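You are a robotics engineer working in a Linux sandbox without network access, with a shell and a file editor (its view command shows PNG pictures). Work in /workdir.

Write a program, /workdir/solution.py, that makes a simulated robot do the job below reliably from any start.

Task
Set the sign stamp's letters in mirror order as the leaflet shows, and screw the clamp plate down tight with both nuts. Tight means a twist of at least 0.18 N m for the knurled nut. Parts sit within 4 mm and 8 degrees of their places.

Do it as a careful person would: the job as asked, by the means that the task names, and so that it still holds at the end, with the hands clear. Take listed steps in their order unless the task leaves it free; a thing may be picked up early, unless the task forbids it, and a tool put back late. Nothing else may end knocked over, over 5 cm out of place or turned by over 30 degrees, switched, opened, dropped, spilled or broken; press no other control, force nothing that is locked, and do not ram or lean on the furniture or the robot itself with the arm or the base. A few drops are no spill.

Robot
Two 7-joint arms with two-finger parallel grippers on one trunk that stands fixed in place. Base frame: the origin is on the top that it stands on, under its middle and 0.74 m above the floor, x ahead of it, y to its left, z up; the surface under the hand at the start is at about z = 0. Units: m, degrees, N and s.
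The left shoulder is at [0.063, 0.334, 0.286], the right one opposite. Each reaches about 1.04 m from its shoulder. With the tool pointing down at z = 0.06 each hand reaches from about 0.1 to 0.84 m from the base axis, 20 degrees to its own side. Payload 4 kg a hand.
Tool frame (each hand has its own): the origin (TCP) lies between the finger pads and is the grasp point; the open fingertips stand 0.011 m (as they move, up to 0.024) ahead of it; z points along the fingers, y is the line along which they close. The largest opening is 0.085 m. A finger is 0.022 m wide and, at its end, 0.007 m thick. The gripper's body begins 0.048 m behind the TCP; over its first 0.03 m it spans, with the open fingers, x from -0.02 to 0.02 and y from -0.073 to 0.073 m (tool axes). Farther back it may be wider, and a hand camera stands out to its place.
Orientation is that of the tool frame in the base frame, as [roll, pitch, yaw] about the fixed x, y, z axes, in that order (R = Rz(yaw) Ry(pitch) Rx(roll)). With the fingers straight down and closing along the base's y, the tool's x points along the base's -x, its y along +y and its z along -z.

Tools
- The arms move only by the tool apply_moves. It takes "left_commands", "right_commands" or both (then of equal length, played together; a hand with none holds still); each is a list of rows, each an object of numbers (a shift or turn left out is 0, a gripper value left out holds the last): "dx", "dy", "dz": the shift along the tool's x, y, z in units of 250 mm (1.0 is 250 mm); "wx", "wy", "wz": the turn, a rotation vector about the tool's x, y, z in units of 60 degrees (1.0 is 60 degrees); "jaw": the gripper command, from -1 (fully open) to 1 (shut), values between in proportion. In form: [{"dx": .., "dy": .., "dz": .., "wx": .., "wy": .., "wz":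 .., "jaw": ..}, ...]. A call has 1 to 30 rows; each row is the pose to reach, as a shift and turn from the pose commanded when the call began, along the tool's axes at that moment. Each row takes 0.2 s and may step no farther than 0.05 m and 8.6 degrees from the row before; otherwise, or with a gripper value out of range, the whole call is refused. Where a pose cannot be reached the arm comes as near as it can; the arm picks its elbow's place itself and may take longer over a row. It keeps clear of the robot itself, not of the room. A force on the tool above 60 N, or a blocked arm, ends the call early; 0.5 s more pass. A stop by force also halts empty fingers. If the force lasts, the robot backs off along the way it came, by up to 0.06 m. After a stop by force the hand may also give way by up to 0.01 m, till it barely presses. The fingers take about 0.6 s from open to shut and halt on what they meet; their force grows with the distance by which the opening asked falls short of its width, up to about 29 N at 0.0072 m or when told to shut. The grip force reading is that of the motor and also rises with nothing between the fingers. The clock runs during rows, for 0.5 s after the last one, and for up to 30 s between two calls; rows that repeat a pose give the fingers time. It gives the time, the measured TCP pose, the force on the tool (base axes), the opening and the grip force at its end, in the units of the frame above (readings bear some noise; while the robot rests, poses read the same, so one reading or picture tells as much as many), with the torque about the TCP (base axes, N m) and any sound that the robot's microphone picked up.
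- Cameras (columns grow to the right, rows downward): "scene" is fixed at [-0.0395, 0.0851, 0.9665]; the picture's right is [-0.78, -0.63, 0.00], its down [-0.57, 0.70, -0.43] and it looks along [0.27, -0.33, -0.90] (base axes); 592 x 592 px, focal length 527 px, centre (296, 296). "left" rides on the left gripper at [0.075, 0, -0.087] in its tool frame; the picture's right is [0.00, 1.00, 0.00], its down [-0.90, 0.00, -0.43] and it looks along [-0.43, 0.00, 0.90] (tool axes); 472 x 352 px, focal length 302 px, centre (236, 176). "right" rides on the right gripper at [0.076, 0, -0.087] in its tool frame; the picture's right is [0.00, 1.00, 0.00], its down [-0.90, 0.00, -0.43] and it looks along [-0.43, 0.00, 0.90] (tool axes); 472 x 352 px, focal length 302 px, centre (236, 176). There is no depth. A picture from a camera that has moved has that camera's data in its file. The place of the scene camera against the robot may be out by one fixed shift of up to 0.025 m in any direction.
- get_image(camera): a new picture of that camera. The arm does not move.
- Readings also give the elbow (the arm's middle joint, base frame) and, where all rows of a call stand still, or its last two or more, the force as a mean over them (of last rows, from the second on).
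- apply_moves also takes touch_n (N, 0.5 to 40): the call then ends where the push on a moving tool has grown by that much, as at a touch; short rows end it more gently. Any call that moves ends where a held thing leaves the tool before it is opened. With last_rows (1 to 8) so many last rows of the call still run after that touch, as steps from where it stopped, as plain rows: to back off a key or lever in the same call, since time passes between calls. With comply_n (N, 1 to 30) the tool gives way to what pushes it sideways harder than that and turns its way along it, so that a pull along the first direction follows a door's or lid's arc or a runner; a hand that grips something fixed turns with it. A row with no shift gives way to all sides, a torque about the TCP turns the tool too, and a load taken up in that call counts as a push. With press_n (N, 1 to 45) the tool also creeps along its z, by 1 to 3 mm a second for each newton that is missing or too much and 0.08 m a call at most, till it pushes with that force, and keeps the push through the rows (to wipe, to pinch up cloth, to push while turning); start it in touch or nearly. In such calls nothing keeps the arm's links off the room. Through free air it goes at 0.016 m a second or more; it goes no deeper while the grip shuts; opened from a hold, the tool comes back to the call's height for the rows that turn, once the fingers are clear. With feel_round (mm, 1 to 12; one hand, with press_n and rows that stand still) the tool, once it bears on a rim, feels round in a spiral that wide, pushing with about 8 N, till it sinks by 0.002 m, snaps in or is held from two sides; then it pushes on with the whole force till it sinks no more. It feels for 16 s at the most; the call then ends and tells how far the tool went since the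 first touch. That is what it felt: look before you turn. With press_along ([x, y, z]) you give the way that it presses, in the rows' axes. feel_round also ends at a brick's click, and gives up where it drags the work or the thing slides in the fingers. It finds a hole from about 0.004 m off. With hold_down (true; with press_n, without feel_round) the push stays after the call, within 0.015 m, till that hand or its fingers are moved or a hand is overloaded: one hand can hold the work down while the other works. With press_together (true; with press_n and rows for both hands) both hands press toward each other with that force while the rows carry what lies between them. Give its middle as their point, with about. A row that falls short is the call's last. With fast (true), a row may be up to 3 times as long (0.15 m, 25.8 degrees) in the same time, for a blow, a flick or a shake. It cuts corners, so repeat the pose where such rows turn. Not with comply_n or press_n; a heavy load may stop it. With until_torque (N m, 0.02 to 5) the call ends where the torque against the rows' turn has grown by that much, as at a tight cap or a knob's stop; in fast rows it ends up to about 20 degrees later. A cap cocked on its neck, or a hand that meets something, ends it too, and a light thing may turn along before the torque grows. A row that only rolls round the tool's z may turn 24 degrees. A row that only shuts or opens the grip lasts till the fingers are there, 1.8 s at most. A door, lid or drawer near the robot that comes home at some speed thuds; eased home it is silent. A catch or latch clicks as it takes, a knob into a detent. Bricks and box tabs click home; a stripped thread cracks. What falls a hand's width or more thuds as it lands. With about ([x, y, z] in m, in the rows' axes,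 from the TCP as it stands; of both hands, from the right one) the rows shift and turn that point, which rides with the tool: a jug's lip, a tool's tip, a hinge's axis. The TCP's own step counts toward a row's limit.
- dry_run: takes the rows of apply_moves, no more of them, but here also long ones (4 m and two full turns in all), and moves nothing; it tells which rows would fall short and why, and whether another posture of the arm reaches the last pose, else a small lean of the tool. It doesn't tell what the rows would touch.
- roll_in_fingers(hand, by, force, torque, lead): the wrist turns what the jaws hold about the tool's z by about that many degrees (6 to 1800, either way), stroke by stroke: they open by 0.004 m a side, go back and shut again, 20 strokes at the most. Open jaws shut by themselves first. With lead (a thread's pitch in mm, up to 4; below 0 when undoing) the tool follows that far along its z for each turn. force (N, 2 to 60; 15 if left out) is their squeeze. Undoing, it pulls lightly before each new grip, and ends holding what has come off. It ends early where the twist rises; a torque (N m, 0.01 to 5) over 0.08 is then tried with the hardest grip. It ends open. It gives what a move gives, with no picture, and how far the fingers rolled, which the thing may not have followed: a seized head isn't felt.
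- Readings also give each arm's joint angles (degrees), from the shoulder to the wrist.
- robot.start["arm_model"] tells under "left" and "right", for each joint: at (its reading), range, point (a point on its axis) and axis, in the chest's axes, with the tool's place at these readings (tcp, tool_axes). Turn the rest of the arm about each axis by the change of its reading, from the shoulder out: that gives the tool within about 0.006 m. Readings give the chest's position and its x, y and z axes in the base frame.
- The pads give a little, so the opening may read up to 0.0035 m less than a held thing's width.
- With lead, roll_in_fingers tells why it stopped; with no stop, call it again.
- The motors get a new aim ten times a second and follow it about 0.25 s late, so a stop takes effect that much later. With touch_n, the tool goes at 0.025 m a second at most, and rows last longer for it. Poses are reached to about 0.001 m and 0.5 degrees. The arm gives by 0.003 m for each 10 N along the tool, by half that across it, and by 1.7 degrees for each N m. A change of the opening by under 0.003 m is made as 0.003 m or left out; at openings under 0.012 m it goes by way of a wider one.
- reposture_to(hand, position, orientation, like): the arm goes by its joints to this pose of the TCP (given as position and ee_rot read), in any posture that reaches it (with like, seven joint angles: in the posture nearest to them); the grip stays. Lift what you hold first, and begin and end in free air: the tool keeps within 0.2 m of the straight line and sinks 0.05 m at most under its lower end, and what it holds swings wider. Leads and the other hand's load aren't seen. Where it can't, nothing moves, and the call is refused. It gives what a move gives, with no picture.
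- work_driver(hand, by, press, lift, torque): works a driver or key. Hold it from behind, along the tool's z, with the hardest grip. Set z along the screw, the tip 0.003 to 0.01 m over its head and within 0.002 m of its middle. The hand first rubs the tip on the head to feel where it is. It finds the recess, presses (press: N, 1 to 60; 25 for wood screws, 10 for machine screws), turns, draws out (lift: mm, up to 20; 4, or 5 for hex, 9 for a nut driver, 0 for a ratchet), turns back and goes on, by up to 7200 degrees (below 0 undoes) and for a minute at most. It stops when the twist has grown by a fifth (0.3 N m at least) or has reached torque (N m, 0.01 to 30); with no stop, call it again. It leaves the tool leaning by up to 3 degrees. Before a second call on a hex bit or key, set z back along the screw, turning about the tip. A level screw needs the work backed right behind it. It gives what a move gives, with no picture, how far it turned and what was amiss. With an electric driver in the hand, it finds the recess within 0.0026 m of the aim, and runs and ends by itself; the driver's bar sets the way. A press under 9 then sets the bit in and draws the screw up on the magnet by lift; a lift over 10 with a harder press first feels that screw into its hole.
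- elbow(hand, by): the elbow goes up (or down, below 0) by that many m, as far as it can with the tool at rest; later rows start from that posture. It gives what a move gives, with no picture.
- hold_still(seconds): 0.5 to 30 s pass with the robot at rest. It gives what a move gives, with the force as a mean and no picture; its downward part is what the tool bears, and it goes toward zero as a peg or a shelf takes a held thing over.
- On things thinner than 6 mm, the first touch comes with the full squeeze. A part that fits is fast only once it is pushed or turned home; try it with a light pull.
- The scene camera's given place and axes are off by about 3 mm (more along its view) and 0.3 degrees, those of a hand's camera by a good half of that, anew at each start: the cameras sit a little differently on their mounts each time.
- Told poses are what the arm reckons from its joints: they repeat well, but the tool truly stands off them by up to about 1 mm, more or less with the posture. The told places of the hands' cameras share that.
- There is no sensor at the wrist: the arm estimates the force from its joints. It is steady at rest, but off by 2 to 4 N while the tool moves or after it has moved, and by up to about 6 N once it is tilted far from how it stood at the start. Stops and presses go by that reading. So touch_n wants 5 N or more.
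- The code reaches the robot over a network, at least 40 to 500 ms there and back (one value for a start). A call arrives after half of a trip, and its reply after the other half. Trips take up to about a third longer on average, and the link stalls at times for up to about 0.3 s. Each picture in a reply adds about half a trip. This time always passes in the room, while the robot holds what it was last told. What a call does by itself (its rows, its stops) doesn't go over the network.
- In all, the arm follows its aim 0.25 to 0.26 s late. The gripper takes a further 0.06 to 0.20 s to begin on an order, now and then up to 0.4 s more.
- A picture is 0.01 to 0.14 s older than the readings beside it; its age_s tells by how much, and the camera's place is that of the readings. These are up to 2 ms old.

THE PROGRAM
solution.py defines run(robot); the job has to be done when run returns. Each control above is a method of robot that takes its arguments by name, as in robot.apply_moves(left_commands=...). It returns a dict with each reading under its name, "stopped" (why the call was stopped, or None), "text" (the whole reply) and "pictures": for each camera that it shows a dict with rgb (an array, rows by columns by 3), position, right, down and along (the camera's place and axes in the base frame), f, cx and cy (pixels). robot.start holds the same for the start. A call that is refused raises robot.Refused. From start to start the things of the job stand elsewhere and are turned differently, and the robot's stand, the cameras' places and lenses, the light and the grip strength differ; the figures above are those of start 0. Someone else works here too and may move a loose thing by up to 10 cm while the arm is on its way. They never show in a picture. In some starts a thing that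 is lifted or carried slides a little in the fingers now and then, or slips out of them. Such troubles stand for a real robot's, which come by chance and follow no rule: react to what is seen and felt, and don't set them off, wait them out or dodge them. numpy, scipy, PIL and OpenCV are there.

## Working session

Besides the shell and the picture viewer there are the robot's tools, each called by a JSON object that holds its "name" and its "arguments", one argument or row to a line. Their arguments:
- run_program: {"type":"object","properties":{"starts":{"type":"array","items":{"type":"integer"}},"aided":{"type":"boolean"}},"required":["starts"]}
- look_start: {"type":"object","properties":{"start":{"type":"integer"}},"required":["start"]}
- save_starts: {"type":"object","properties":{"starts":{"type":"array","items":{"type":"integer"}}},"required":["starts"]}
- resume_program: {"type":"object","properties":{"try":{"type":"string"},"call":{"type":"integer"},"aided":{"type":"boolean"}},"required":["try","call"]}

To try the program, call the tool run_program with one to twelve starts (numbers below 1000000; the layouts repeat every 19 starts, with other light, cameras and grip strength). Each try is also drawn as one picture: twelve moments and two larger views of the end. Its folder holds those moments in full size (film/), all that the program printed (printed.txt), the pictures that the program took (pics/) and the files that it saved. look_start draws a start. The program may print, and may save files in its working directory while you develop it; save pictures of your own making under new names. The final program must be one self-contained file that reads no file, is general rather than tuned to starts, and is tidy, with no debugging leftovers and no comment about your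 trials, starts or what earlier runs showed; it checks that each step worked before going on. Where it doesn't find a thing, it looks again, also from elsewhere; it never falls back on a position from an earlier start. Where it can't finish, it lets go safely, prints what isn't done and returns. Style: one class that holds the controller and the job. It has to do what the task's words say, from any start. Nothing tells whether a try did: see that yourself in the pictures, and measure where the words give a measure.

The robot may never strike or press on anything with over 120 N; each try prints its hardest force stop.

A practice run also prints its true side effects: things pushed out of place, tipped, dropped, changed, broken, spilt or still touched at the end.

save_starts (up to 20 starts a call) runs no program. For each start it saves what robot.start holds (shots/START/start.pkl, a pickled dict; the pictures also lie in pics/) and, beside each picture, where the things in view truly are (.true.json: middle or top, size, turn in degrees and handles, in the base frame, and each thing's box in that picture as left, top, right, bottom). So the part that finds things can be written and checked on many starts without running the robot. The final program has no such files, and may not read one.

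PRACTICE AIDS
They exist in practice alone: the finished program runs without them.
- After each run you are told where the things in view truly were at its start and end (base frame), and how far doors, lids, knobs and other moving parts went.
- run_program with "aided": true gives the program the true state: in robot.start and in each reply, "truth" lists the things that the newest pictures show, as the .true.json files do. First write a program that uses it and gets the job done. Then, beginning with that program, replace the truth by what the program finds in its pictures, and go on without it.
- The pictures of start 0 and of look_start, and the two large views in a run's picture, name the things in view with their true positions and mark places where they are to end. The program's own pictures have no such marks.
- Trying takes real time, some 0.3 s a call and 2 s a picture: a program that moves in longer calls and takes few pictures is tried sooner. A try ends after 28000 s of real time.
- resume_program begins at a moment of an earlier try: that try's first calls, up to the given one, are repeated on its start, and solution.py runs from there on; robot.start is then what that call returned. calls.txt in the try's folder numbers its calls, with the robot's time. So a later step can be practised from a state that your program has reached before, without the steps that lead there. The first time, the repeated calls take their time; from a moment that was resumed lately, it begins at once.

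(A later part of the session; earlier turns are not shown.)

View /workdir/dev/m0.png

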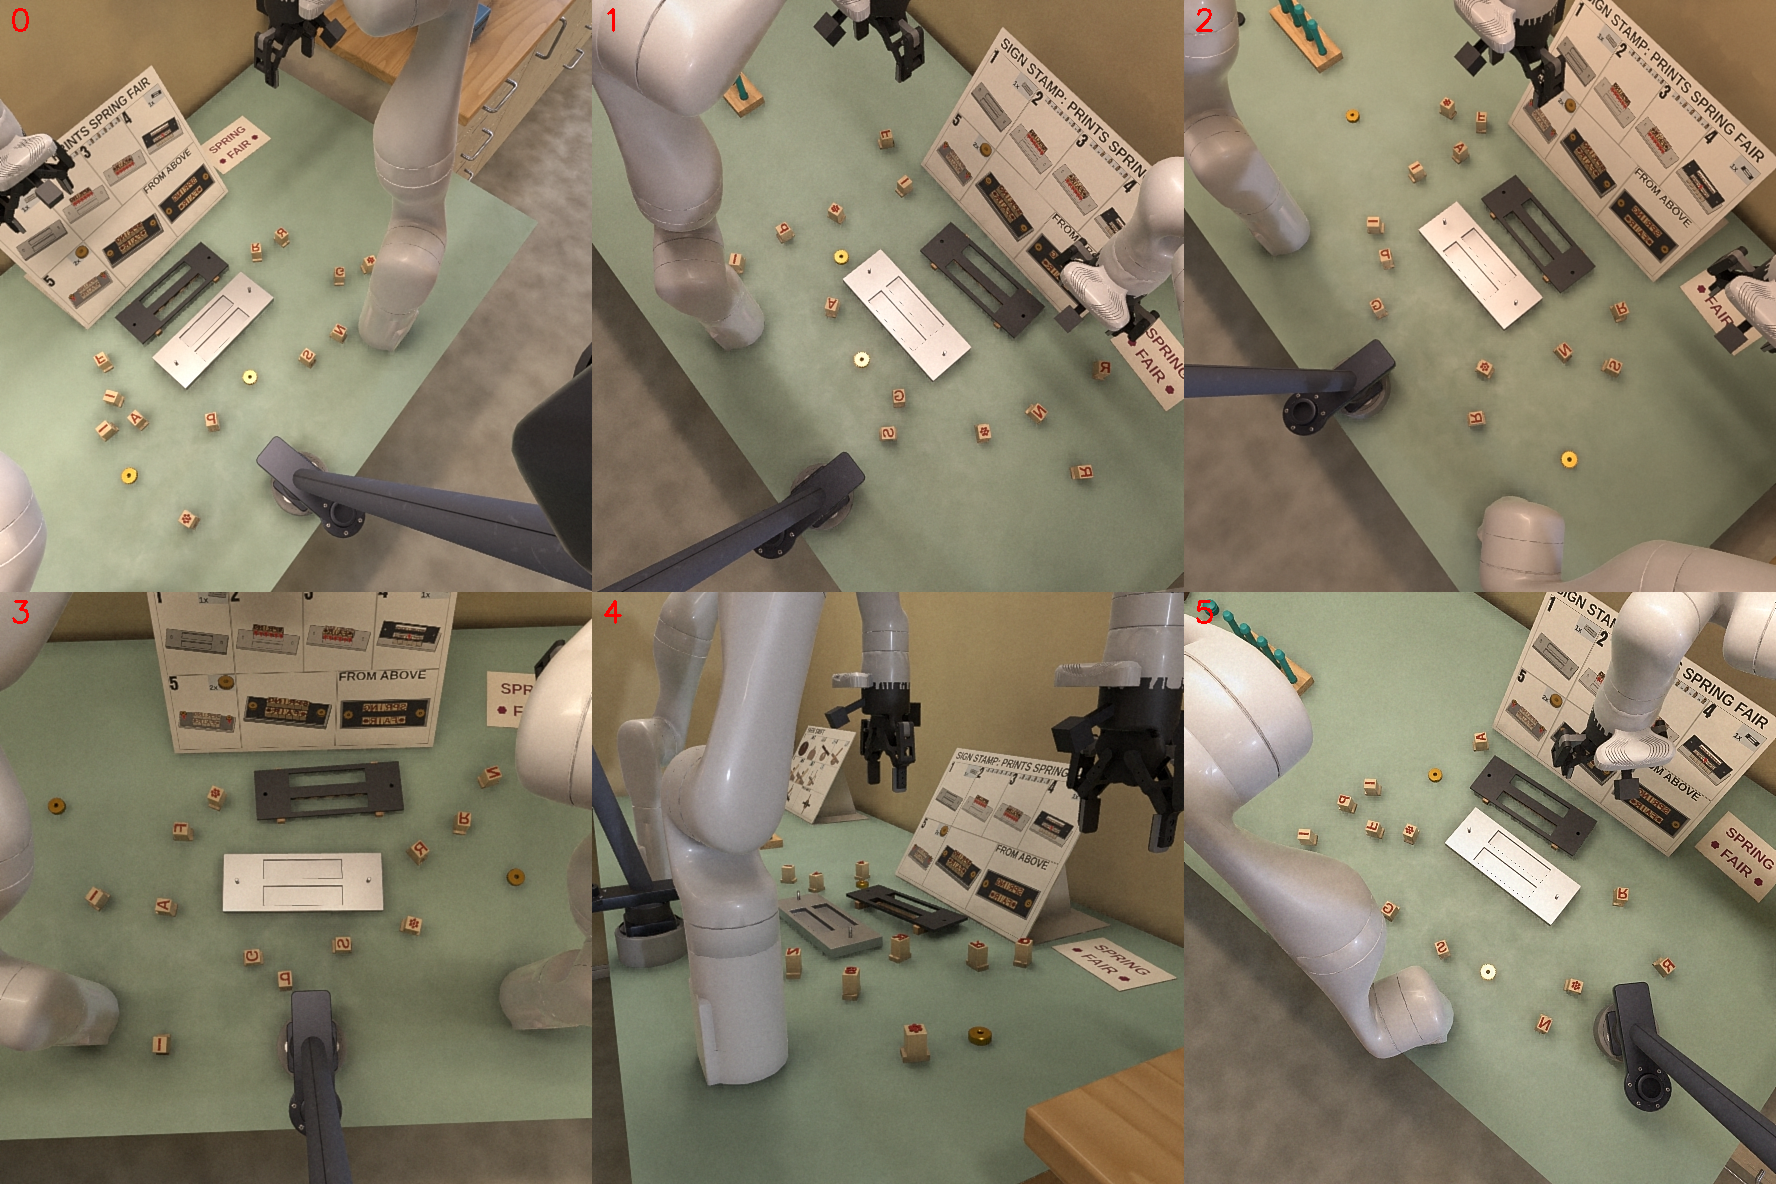

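View /workdir/dev/m1.png

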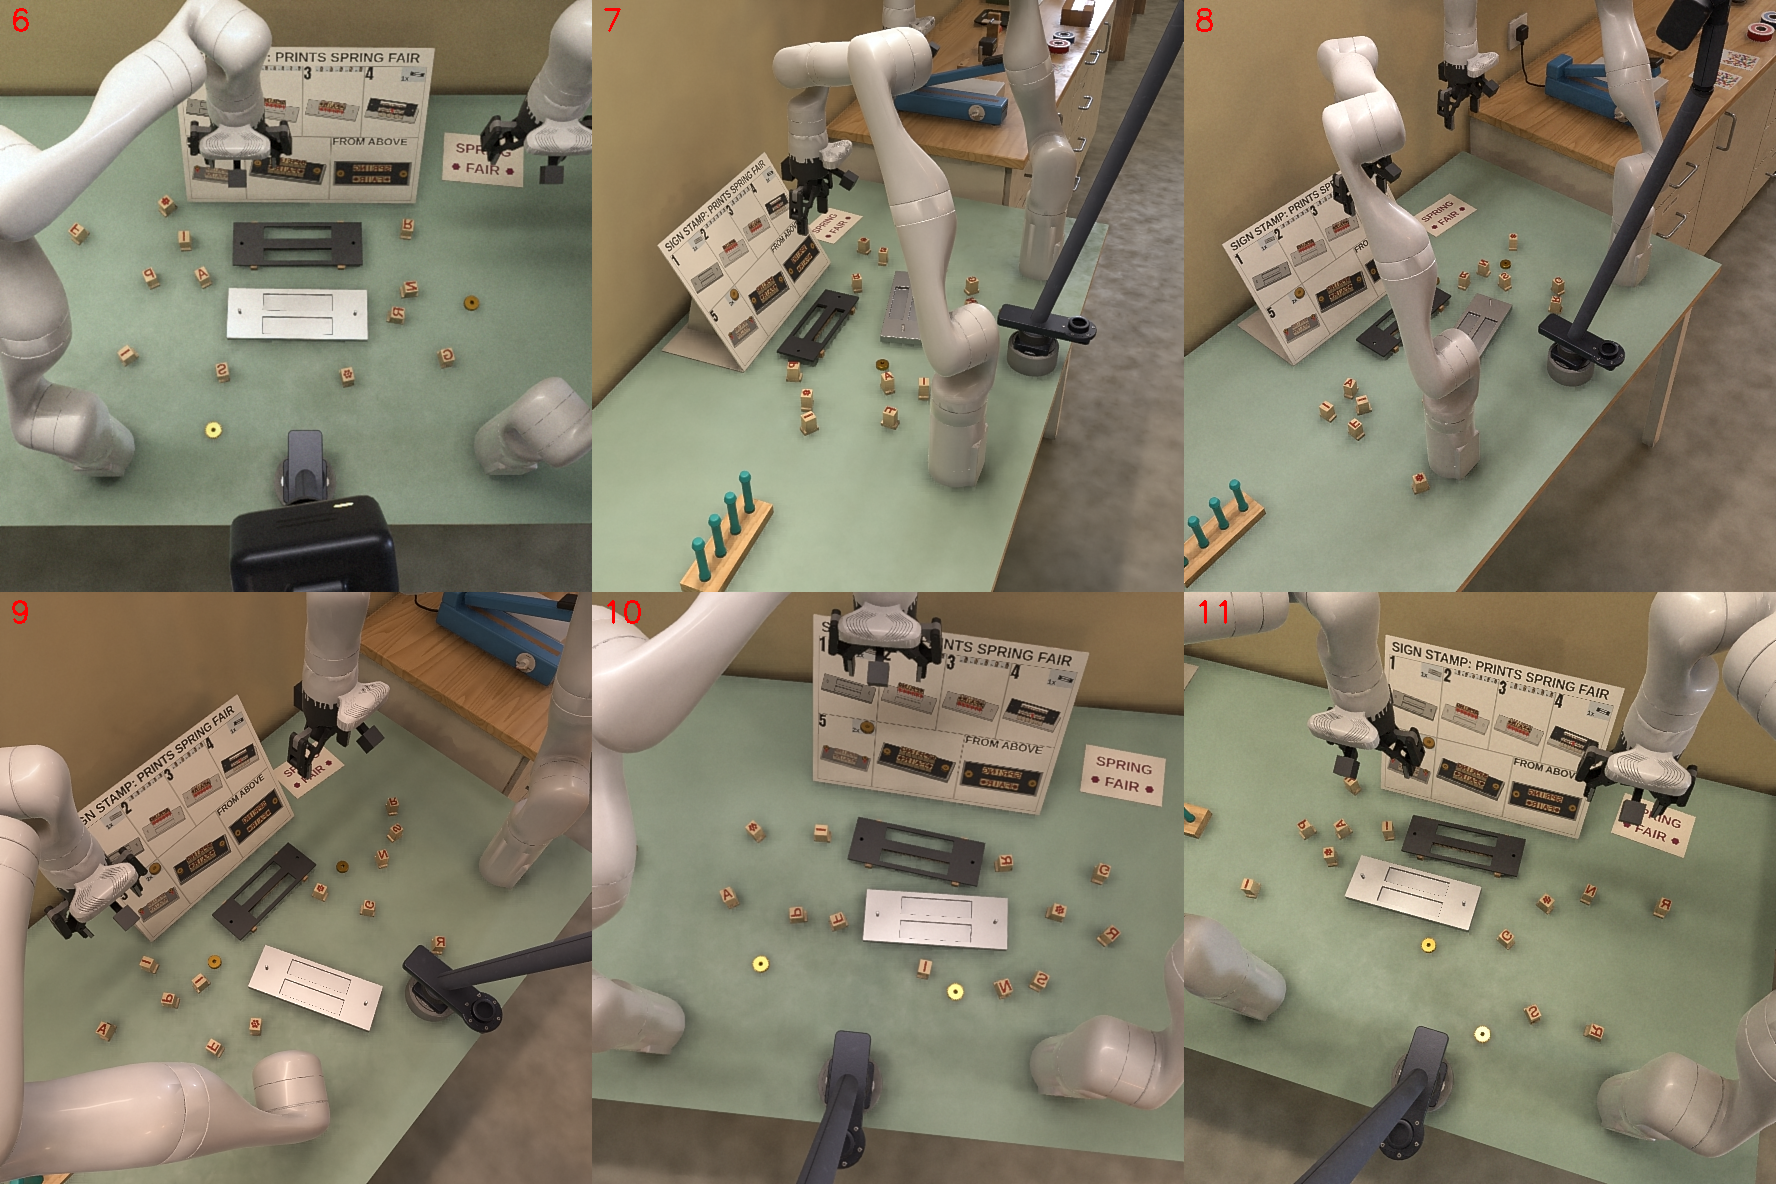

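View /workdir/dev/m2.png

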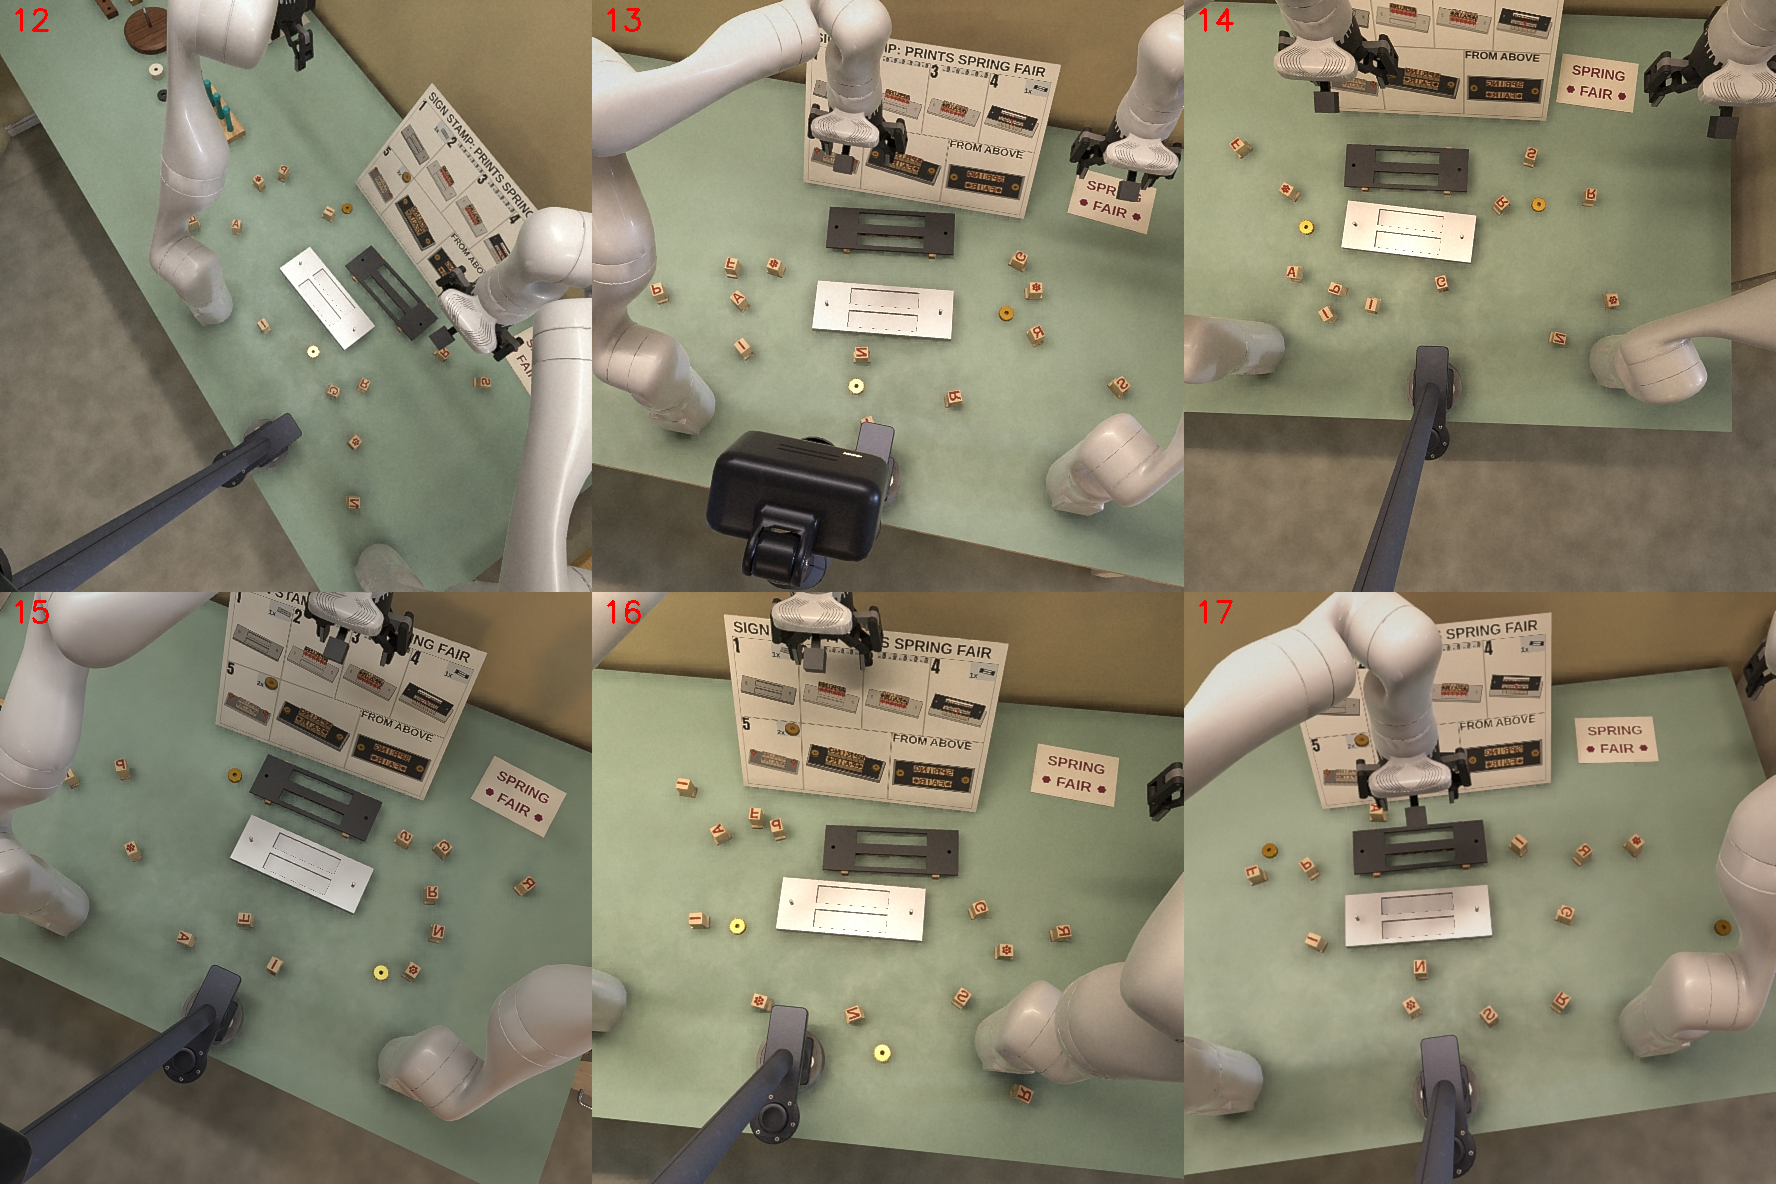

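```bash
cd /workdir; cat > solution.py <<'E'
import numpy as np, pickle, time, os
from scipy.spatial.transform import Rotation as Rot
def R_of(rpy): return Rot.from_euler('xyz',rpy,degrees=True).as_matrix()
def rpy_of(R): return [float(v) for v in Rot.from_matrix(R).as_euler('xyz',degrees=True)]
CAM=np.array([0.075,0,-0.087]); AL=np.array([-0.431,0,0.902])
def down(yaw,tilt=0):
    return Rot.from_euler('z',yaw,degrees=True).as_matrix()@np.diag([-1.,1,-1])@Rot.from_euler('y',tilt,degrees=True).as_matrix()
def run(robot):
    print(os.getcwd(), [a for a in dir(robot) if not a.startswith('_')])
    print(robot.start['truth'])
    pics=[]
    def look(hand,pt,dist,yaw,tilt):
        R=down(yaw,tilt); c=np.array(pt)-R@AL*dist; p=c-R@CAM
        t=time.time()
        try:
            r=robot.reposture_to(hand=hand,position=[float(v) for v in p],orientation=rpy_of(R))
        except robot.Refused as e:
            print('refused',e); return
        print(time.time()-t,r['text']); t=time.time()
        r=robot.get_image(camera=hand); print(time.time()-t,r.keys(),r['text'])
        pics.append(r)
    r=robot.apply_moves(left_commands=[{'dz':-0.1},{'dz':-0.2}]); print(r.keys(),r['pictures'].keys(),r['text'])
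    r=robot.dry_run(left_commands=[{'dz':-0.1},{'dz':-3.}]); print(r)
    robot.reposture_to(hand='left',position=[0.35,0.35,0.3],orientation=[180,0,180])
    look('right',[0.6,-0.12,0.14],0.36,0,-25)
    look('right',[0.57,-0.24,0.08],0.19,0,-25)
    look('right',[0.57,-0.1,0.08],0.19,0,-25)
    look('right',[0.63,-0.05,0.19],0.19,0,-25)
    look('right',[0.63,-0.2,0.19],0.19,0,-25)
    look('right',[0.31,-0.12,0.02],0.22,0,0)
    look('right',[0.31,-0.12,0.02],0.22,0,25)
    look('right',[0.31,-0.2,0.02],0.16,90,0)
    look('right',[0.428,-0.125,0.02],0.22,0,0)
    look('right',[0.345,-0.33,0.02],0.18,0,0)
    look('right',[0.345,-0.33,0.02],0.18,90,0)
    look('right',[0.193,-0.089,0.02],0.18,90,0)
    pickle.dump(pics,open('views.pkl','wb'))
E
```

```text
(no output)
```

{"name": "run_program", "arguments": {
  "starts": [0],
  "aided": true
}}

```text
start 0: the program ran to its end; ended at 49 s after 27 calls; force stops 0; side effects: none; picture: runs/003_start0/film.png
truly, at the start (base frame, m): type bed middle [0.31, -0.12, 0.018], turned -92.0 degrees; letter s stamp middle [0.131, -0.184, 0.019], turned -87.0 degrees; letter p stamp middle [0.189, 0.017, 0.019], turned -130.0 degrees; letter r stamp middle [0.357, -0.298, 0.019], turned 45.0 degrees; letter i stamp middle [0.325, 0.147, 0.019], turned -6.0 degrees; letter n stamp middle [0.115, -0.261, 0.019], turned -82.0 degrees; letter g stamp middle [0.19, -0.361, 0.019], turned 41.0 degrees; daisy stamp middle [0.11, 0.16, 0.019], turned 100.0 degrees; letter f stamp middle [0.424, 0.064, 0.019], turned 73.0 degrees; letter a stamp middle [0.295, 0.099, 0.019], turned -92.0 degrees; letter i stamp middle [0.358, 0.1, 0.019], turned -65.0 degrees; letter r stamp middle [0.339, -0.358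, 0.019], turned -96.0 degrees; daisy stamp middle [0.157, -0.422, 0.019], turned -29.0 degrees; clamp plate middle [0.428, -0.125, 0.017], turned -93.0 degrees; knurled nut middle [0.24, 0.175, 0.005], turned 59.0 degrees; knurled nut middle [0.193, -0.089, 0.005], turned 153.0 degrees
truly, at the end (base frame, m): type bed middle [0.31, -0.12, 0.018], turned -92.0 degrees; letter s stamp middle [0.131, -0.184, 0.019], turned -87.0 degrees; letter p stamp middle [0.189, 0.017, 0.019], turned -130.0 degrees; letter i stamp middle [0.325, 0.147, 0.019], turned -6.0 degrees; letter n stamp middle [0.115, -0.261, 0.019], turned -82.0 degrees; letter g stamp middle [0.19, -0.361, 0.019], turned 41.0 degrees; daisy stamp middle [0.11, 0.16, 0.019], turned 100.0 degrees; letter f stamp middle [0.424, 0.064, 0.019], turned 73.0 degrees; letter a stamp middle [0.295, 0.099, 0.019], turned -92.0 degrees; letter i stamp middle [0.358, 0.1, 0.019], turned -65.0 degrees; daisy stamp middle [0.157, -0.422, 0.019], turned -29.0 degrees; clamp plate middle [0.428, -0.125, 0.017], turned -93.0 degrees; knurled nut middle [0.24, 0.175, 0.005], turned 59.0 degrees; knurled nut middle [0.193, -0.089, 0.005], turned 153.0 degrees; plate rest middle [0.428, -0.125, 0.007], turned -93.0 degrees; peg block middle [0.336, 0.47, 0.01], turned -90.0 degrees
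68869972229 dict_keys(['stopped', 'text', 'taken', 'truth', 'pictures']) taken
1.690197229385376 t: 38.7
left_position: [0.35, 0.3502, 0.3003]
left_ee_rot: [180.0, -0.1, 179.9]
left_force: [1.0, 0.4, -0.6]
left_moment: [-0.09, -0.03, -0.07]
left_gripper_width: 0.0853
left_finger_force: 0.1
left_joint angles: [105.3, -39.7, 65.7, 110.5, 35.6, 88.7, 133.4]
left_elbow: [0.1391, 0.583, 0.6129]
right_position: [0.3422, -0.3305, 0.0954]
right_ee_rot: [-179.9, 0.3, -179.9]
right_force: [0.7, 1.6, 0.9]
right_moment: [-0.04, 0.15, 0.14]
right_gripper_width: 0.0853
right_finger_force: 0.1
right_joint angles: [-43.0, 31.5, -57.9, 132.4, -134.5, -38.6, -48.8]
right_elbow: [0.2119, -0.483, 0.647]
chest position: [-0.0001, -0.0001, 0.2858]
chest axes: [[1.0, -0.0001, 0.0], [0.0001, 1.0, 0.0], [0.0, 0.0, 1.0]]
0.38680434226989746 dict_keys(['stopped', 'text', 'taken', 'truth', 'pictures']) taken
4.372052192687988 t: 44.9
left_position: [0.35, 0.3502, 0.3003]
left_ee_rot: [180.0, -0.1, -180.0]
left_force: [1.2, 0.5, -0.6]
left_moment: [-0.1, 0.0, -0.07]
left_gripper_width: 0.0853
left_finger_force: 0.0
left_joint angles: [105.3, -39.7, 65.7, 110.5, 35.6, 88.7, 133.4]
left_elbow: [0.1391, 0.583, 0.6129]
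right_position: [0.3449, -0.3325, 0.0956]
right_ee_rot: [-179.8, -0.1, -89.9]
right_force: [-0.4, 1.9, 0.0]
right_moment: [-0.15, -0.02, 0.13]
right_gripper_width: 0.0853
right_finger_force: 0.0
right_joint angles: [33.4, 22.8, 43.8, 134.4, -30.0, 32.1, -55.8]
right_elbow: [0.203, -0.244, 0.6721]
chest position: [-0.0001, -0.0001, 0.2858]
chest axes: [[1.0, 0.0, 0.0], [0.0, 1.0, 0.0], [0.0, 0.0, 1.0]]
0.5303032398223877 dict_keys(['stopped', 'text', 'taken', 'truth', 'pictures']) taken
2.846111297607422 t: 49.1
left_position: [0.35, 0.3502, 0.3003]
left_ee_rot: [180.0, 0.0, -180.0]
left_force: [0.9, 0.3, -0.6]
left_moment: [-0.08, -0.03, -0.08]
left_gripper_width: 0.0853
left_finger_force: 0.1
left_joint angles: [105.3, -39.7, 65.7, 110.5, 35.6, 88.7, 133.4]
left_elbow: [0.1391, 0.583, 0.6129]
right_position: [0.1932, -0.0917, 0.0953]
right_ee_rot: [179.9, 0.1, -89.9]
right_force: [0.6, 1.4, -0.1]
right_moment: [-0.18, 0.19, 0.23]
right_gripper_width: 0.0853
right_finger_force: 0.1
right_joint angles: [93.5, 21.3, 42.1, 136.2, -28.6, 30.8, -118.2]
right_elbow: [0.0569, -0.173, 0.676]
chest position: [-0.0001, -0.0001, 0.2858]
chest axes: [[1.0, 0.0, 0.0], [0.0, 1.0, 0.0], [0.0, 0.0, 1.0]]
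0.3701193332672119 dict_keys(['stopped', 'text', 'taken', 'truth', 'pictures']) taken
```

```bash
cd /workdir; ls -R runs/003_start0 | head -70; head -c 6000 runs/003_start0/printed.txt | cut -c1-700; cat runs/003_start0/calls.txt | cut -c1-200
```

```text
runs/003_start0:
calls.txt
film
film.png
pics
printed.txt
solution.py
views.pkl

runs/003_start0/film:
00_0s.png
01_6s.png
02_6s.png
03_13s.png
04_18s.png
05_18s.png
06_25s.png
07_25s.png
08_36s.png
09_45s.png
10_45s.png
11_49s.png

runs/003_start0/pics:
000_left.json
000_left.png
000_right.json
000_right.png
000_scene.json
000_scene.png
006_right.json
006_right.png
009_right.json
009_right.png
011_right.json
011_right.png
014_right.json
014_right.png
016_right.json
016_right.png
018_right.json
018_right.png
021_right.json
021_right.png
023_right.json
023_right.png
026_right.json
026_right.png
028_right.json
028_right.png
031_right.json
031_right.png
033_right.json
033_right.png
/workdir/runs/003_start0 ['Refused', 'start']
[{'name': 'type bed', 'centre': [0.31, -0.12, 0.018], 'size': [0.244, 0.09, 0.037], 'yaw': -92.0, 'tilt': 0, 'foot_top_z': [0.0, 0.037]}, {'name': 'letter s stamp', 'centre': [0.131, -0.184, 0.019], 'size': [0.02, 0.03, 0.037], 'yaw': -87.0, 'tilt': 0, 'foot_top_z': [0.0, 0.037]}, {'name': 'letter p stamp', 'centre': [0.189, 0.017, 0.019], 'size': [0.02, 0.03, 0.037], 'yaw': -130.0, 'tilt': 0, 'foot_top_z': [0.0, 0.037]}, {'name': 'letter r stamp', 'centre': [0.357, -0.298, 0.019], 'size': [0.02, 0.03, 0.037], 'yaw': 45.0, 'tilt': 0, 'foot_top_z': [0.0, 0.037]}, {'name': 'letter i stamp', 'centre': [0.325, 0.147, 0.019], 'size': [0.02, 0.03, 0.037], 'yaw': -6.0, 'tilt': 0, 'foot_top_z': [0.0
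dict_keys(['stopped', 'text', 't', 'left_position', 'left_ee_rot', 'left_force', 'left_moment', 'left_gripper_width', 'left_finger_force', 'left_joint angles', 'left_elbow', 'right_position', 'right_ee_rot', 'right_force', 'right_moment', 'right_gripper_width', 'right_finger_force', 'right_joint angles', 'right_elbow', "left joints allow a turn about the tool's z of", 'chest position', 'chest axes', 'truth', 'pictures']) dict_keys([]) t: 1.0
left_position: [0.5412, -0.0406, 0.3484]
left_ee_rot: [180.0, 0.0, -180.0]
left_force: [-1.4, -0.4, -0.5]
left_moment: [0.09, -0.22, -0.08]
left_gripper_width: 0.0853
left_finger_force: 0.1
left_joint angles: [38.3, 46.2, 3.1, 28.9, -2.3, 105.0, 143.3]
left_elbow: [0.3019, 0.146, 0.5771]
right_position: [0.4094, -0.475, 0.3409]
right_ee_rot: [180.0, 0.0, 180.0]
right_force: [0.2, 0.0, 0.0]
right_moment: [0.01, 0.05, -0.01]
right_gripper_width: 0.0853
right_finger_force: 0.0
right_joint angles: [18.4, 11.4, 51.0, 91.3, -9.0, 81.6, -146.6]
right_elbow: [0.1461, -0.31, 0.6971]
left joints allow a turn about the tool's z of: [30.0, -330.0]
chest position: [-0.0001, -0.0001, 0.2858]
chest axes: [[1.0, 0.0, 0.0], [0.0, 1.0, 0.0], [0.0, 0.0, 1.0]]
{'stopped': None, 'text': 'left hand would fall short: row 2 (row 2: joint 6 at its end (1 is at the shoulder); short by 0.712 m and 0.0 degrees; no clear posture reaches the last pose from here)', 'left hand would fall short': 'row 2 (row 2: joint 6 at its end (1 is at the shoulder); short by 0.712 m and 0.0 degrees; no clear posture reaches the last pose from here)', 'truth': [{'name': 'type bed', 'centre': [0.31, -0.12, 0.018], 'size': [0.244, 0.09, 0.037], 'yaw': -92.0, 'tilt': 0, 'foot_top_z': [0.0, 0.037]}, {'name': 'letter s stamp', 'centre': [0.131, -0.184, 0.019], 'size': [0.02, 0.03, 0.037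], 'yaw': -87.0, 'tilt': 0, 'foot_top_z': [0.0, 0.037]}, {'name': 'letter p stamp', 'centre': 
1 1.0 s apply_moves
2 1.1 s dry_run
3 5.7 s reposture_to
4 10.1 s reposture_to
5 10.2 s get_image
6 12.7 s reposture_to
7 12.8 s get_image
8 15.1 s reposture_to
9 15.2 s get_image
10 18.1 s reposture_to
11 18.2 s get_image
12 20.1 s reposture_to
13 20.2 s get_image
14 22.4 s reposture_to
15 22.5 s get_image
16 24.6 s reposture_to
17 24.7 s get_image
18 29.2 s reposture_to
19 29.3 s get_image
20 36.3 s reposture_to
21 36.4 s get_image
22 38.7 s reposture_to
23 38.9 s get_image
24 44.9 s reposture_to
25 45.1 s get_image
26 49.1 s reposture_to
27 49.2 s get_image
```

```bash
cd /workdir; cat > dev/grid.py <<'E'
import sys,cv2,numpy as np
out,cols,scale=sys.argv[1],int(sys.argv[2]),float(sys.argv[3])
ims=[cv2.imread(f) for f in sys.argv[4:]]
h,w=ims[0].shape[:2]
ims=[cv2.resize(i,(int(w*scale),int(h*scale)),interpolation=cv2.INTER_CUBIC) for i in ims]
for i,f in zip(ims,sys.argv[4:]): cv2.putText(i,f.split('/')[-1][:-4],(4,14),0,.5,(255,255,0),1)
while len(ims)%cols: ims.append(np.zeros_like(ims[0]))
cv2.imwrite(out,np.vstack([np.hstack(ims[i:i+cols]) for i in range(0,len(ims),cols)]))
E
P=runs/003_start0/pics; python3 dev/grid.py dev/a.png 2 2 $P/009_right.png $P/011_right.png $P/014_right.png $P/016_right.png; python3 -c "
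import cv2
a=cv2.imread('dev/a.png'); cv2.imwrite('dev/a.png',a[::-1,::-1])"; python3 dev/grid.py dev/b.png 2 2 $P/018_right.png $P/021_right.png $P/023_right.png $P/026_right.png
```

```text
(no output)
```

View /workdir/dev/a.png

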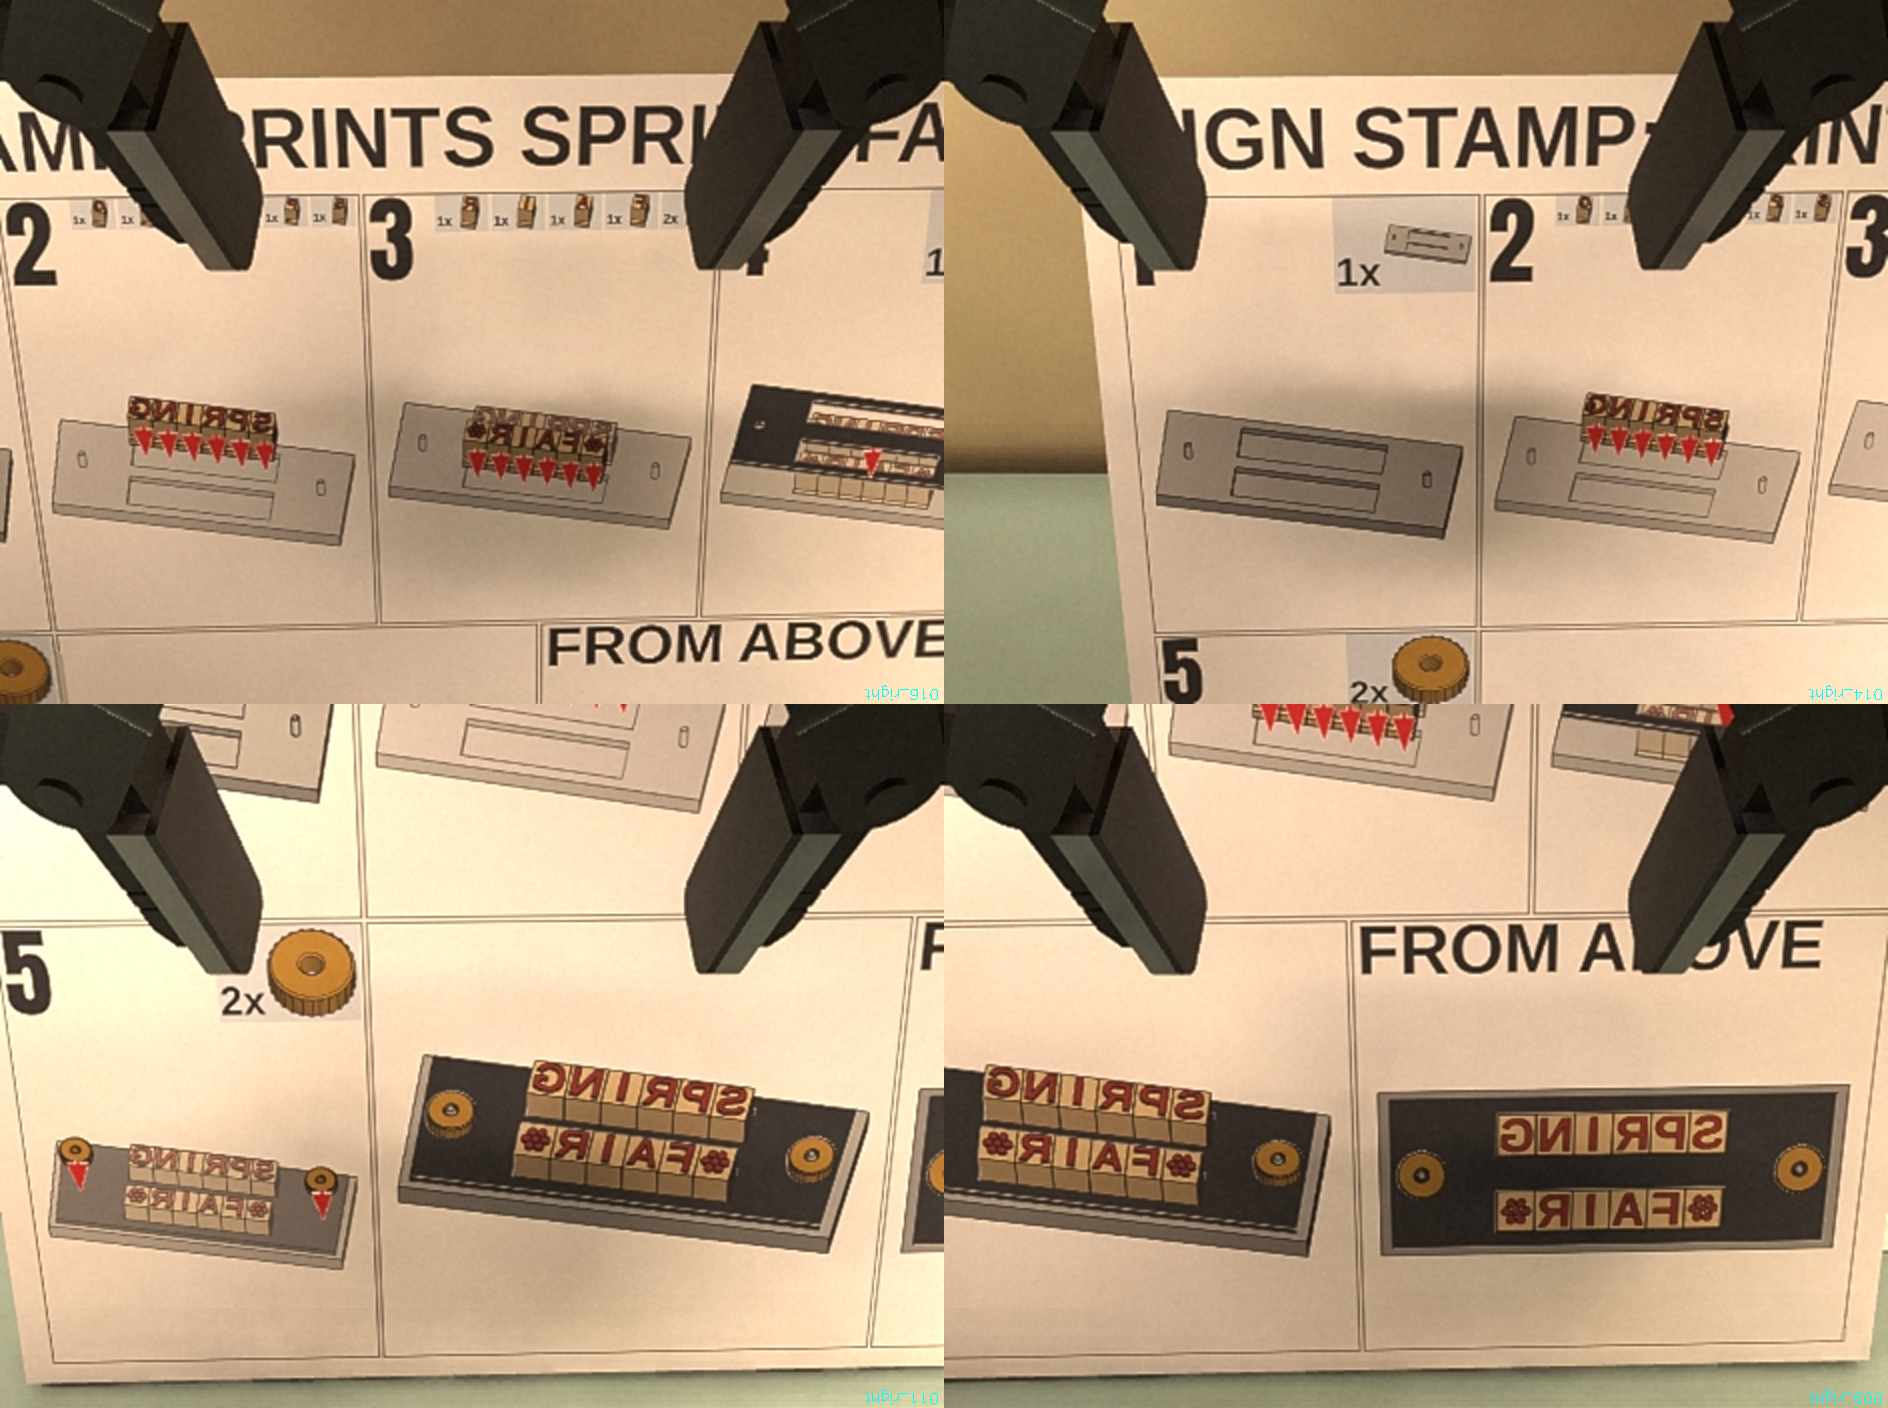

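View /workdir/dev/b.png

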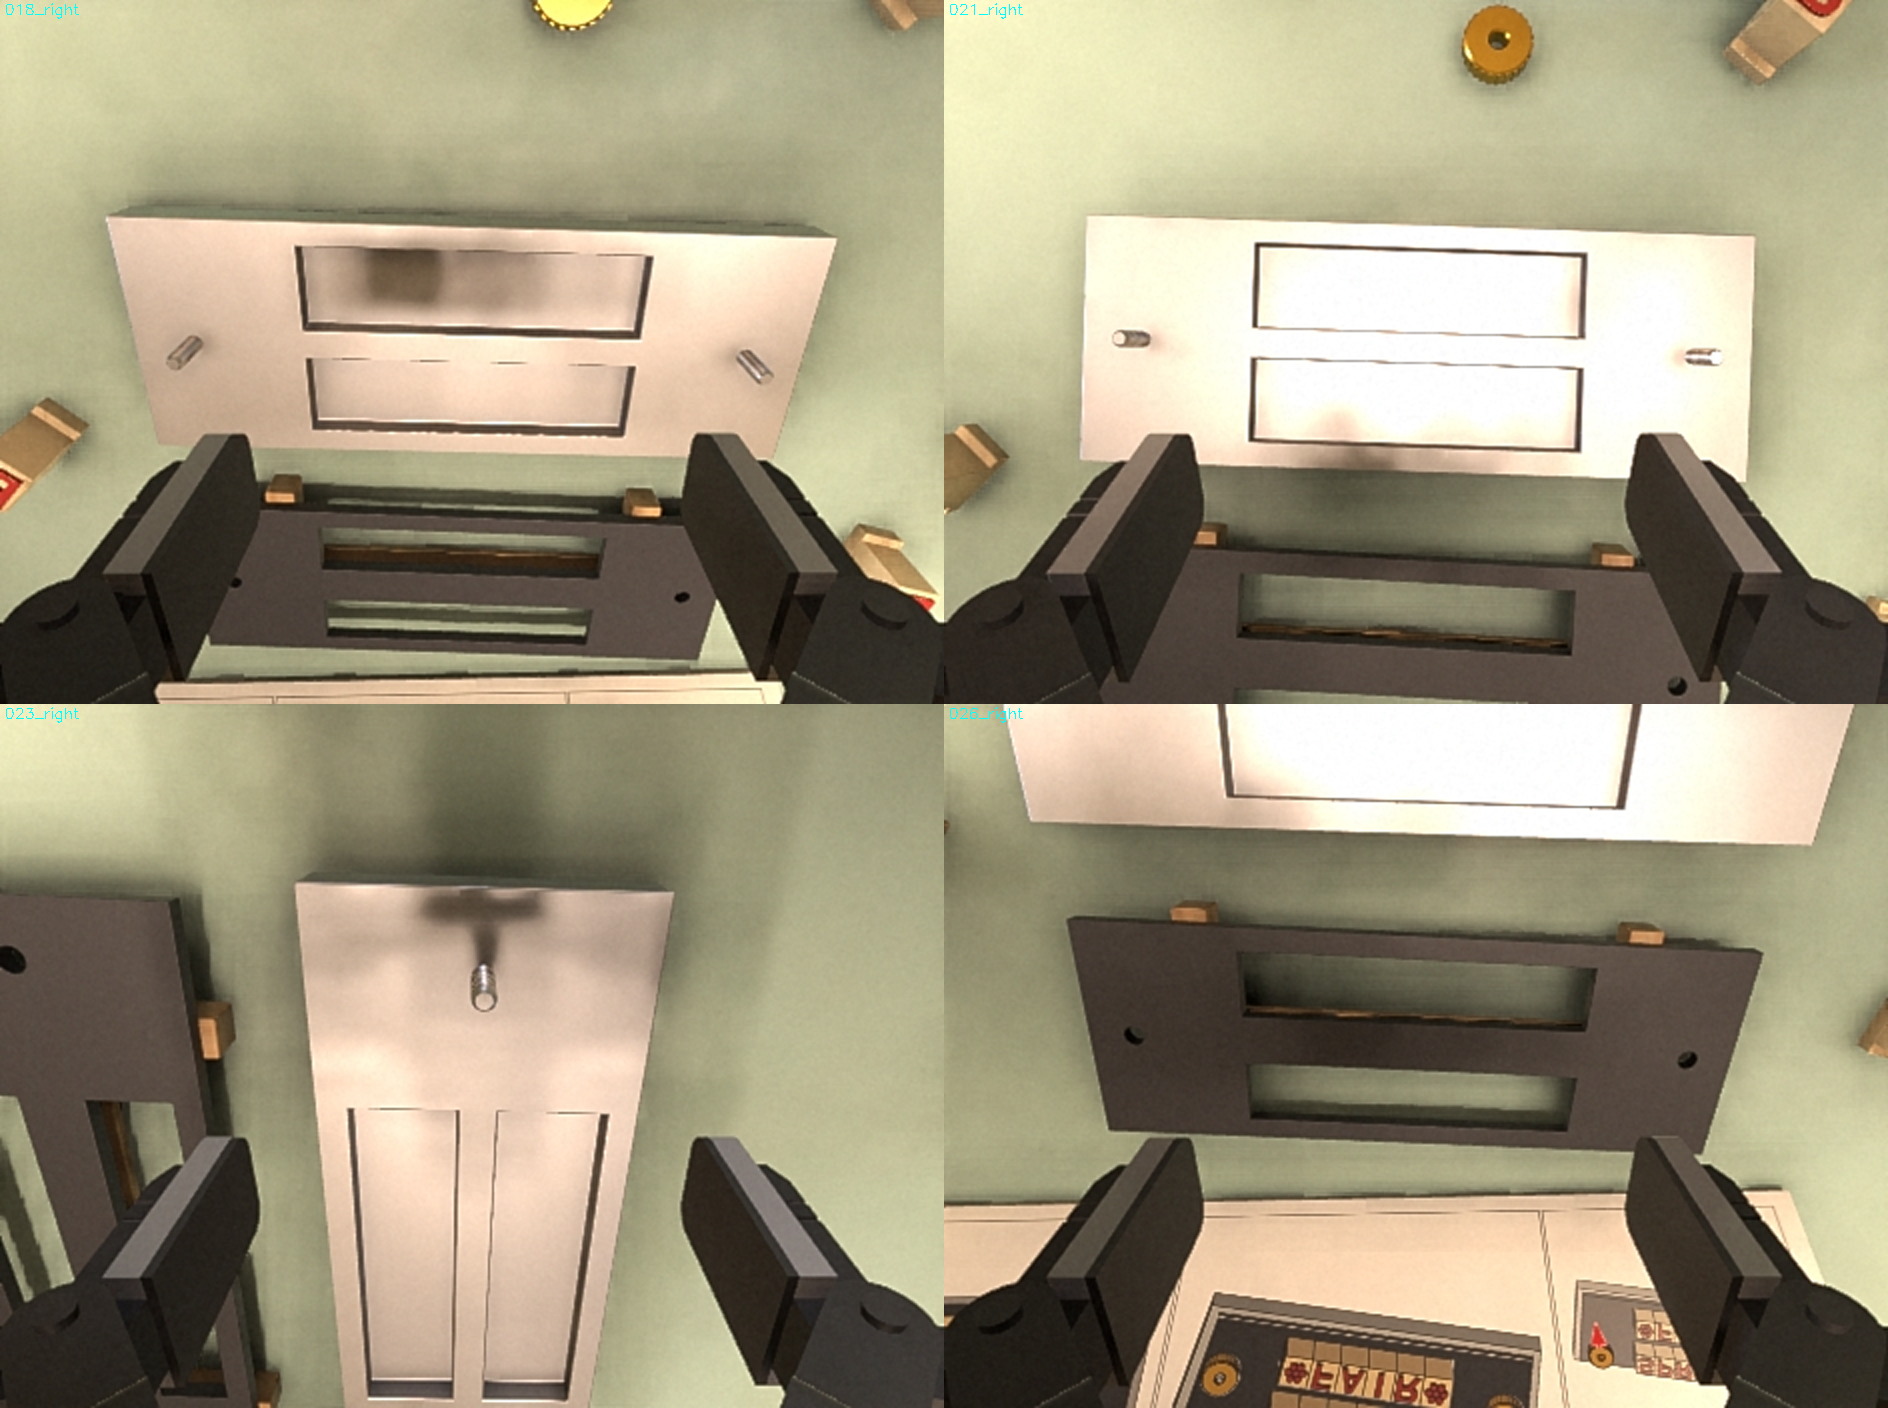

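```bash
cd /workdir; P=runs/003_start0/pics; python3 dev/grid.py dev/b.png 2 2 $P/028_right.png $P/031_right.png $P/033_right.png $P/006_right.png; cat > dev/geo.py <<'E'
import numpy as np, cv2, pickle, json
def cam_of(p):
    R=np.array([p['right'],p['down'],p['along']],float).T
    U,_,Vt=np.linalg.svd(R); return np.array(p['position'],float),U@Vt
def project(p,X):
    c,R=cam_of(p); q=(np.asarray(X,float)-c)@R
    return np.stack([p['cx']+p['f']*q[...,0]/q[...,2],p['cy']+p['f']*q[...,1]/q[...,2]],-1)
def back(p,uv,z):
    c,R=cam_of(p); uv=np.asarray(uv,float)
    d=np.stack([(uv[...,0]-p['cx'])/p['f'],(uv[...,1]-p['cy'])/p['f'],np.ones(uv.shape[:-1])],-1)@R.T
    return c+d*((z-c[2])/d[...,2])[...,None]
def rectify(p,ctr,yaw,z,w,h,res):
    a=np.radians(yaw); ex=np.array([np.cos(a),np.sin(a),0]); ey=np.array([-np.sin(a),np.cos(a),0])
    u=(np.arange(int(round(w/res)))+.5)*res-w/2; v=h/2-(np.arange(int(round(h/res)))+.5)*res
    X=np.array([ctr[0],ctr[1],z])+u[None,:,None]*ex+v[:,None,None]*ey
    uv=(project(p,X)-.5).astype(np.float32)
    return cv2.remap(p['rgb'],uv[...,0],uv[...,1],cv2.INTER_CUBIC)
def tri(ps,uvs):
    A=np.zeros((3,3));b=np.zeros(3)
    for p,uv in zip(ps,uvs):
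        c,R=cam_of(p); d=R@np.array([(uv[0]-p['cx'])/p['f'],(uv[1]-p['cy'])/p['f'],1]); d/=np.linalg.norm(d)
        M=np.eye(3)-np.outer(d,d);A+=M;b+=M@c
    return np.linalg.solve(A,b)
E
cat > dev/t1.py <<'E'
import sys; sys.path.insert(0,'dev')
from geo import *
V=[r['pictures']['right'] for r in pickle.load(open('runs/003_start0/views.pkl','rb'))]
a,b,c=V[5],V[6],V[7]
# bed corners
for uv in ([(108,218),(1087-944,216)],[(836,239),(1754-944,237)]):
    print(tri([a,b],np.array(uv)/2))
print('stud',tri([a,b],np.array([(174,362),(1119-944,339)])/2),tri([a,b],np.array([(765,377),(1715-944,357)])/2))
print('studfoot',tri([a,b],np.array([(195,342),(1145-944,338)])/2))
print('pocket',tri([a,b],np.array([(296,246),(1255-944,242)])/2),tri([a,b],np.array([(653,256),(1587-944,253)])/2))
print('pocket',tri([a,b],np.array([(311,426),(1249-944,441)])/2),tri([a,b],np.array([(627,436),(1582-944,452)])/2))
print('pocketfloor',tri([a,b],np.array([(318,420),(1254-944,438)])/2))
ims=[rectify(v,(0.31,-0.12),-92,0.014,0.28,0.11,0.0002) for v in (a,b,c)]
ims.append(rectify(V[8],(0.428,-0.125),-93,0.020,0.28,0.11,0.0002))
cv2.imwrite('dev/a.png',np.vstack(ims)[...,::-1])
E
python3 dev/t1.py
```

```text
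[ 0.25981758 -0.24169894  0.01859312]
[0.26719195 0.00218088 0.01819306]
stud [ 0.30505668 -0.22217051  0.03480724] [ 0.31085682 -0.01998919  0.03498072]
studfoot [ 0.30447581 -0.22066746  0.01969384]
pocket [ 0.26926456 -0.18022364  0.01888385] [ 0.2730591  -0.05878615  0.01813154]
pocket [ 0.34279375 -0.18394553  0.01570777] [ 0.3462947  -0.05982253  0.0176636 ]
pocketfloor [ 0.34220553 -0.18245314  0.01229918]
```

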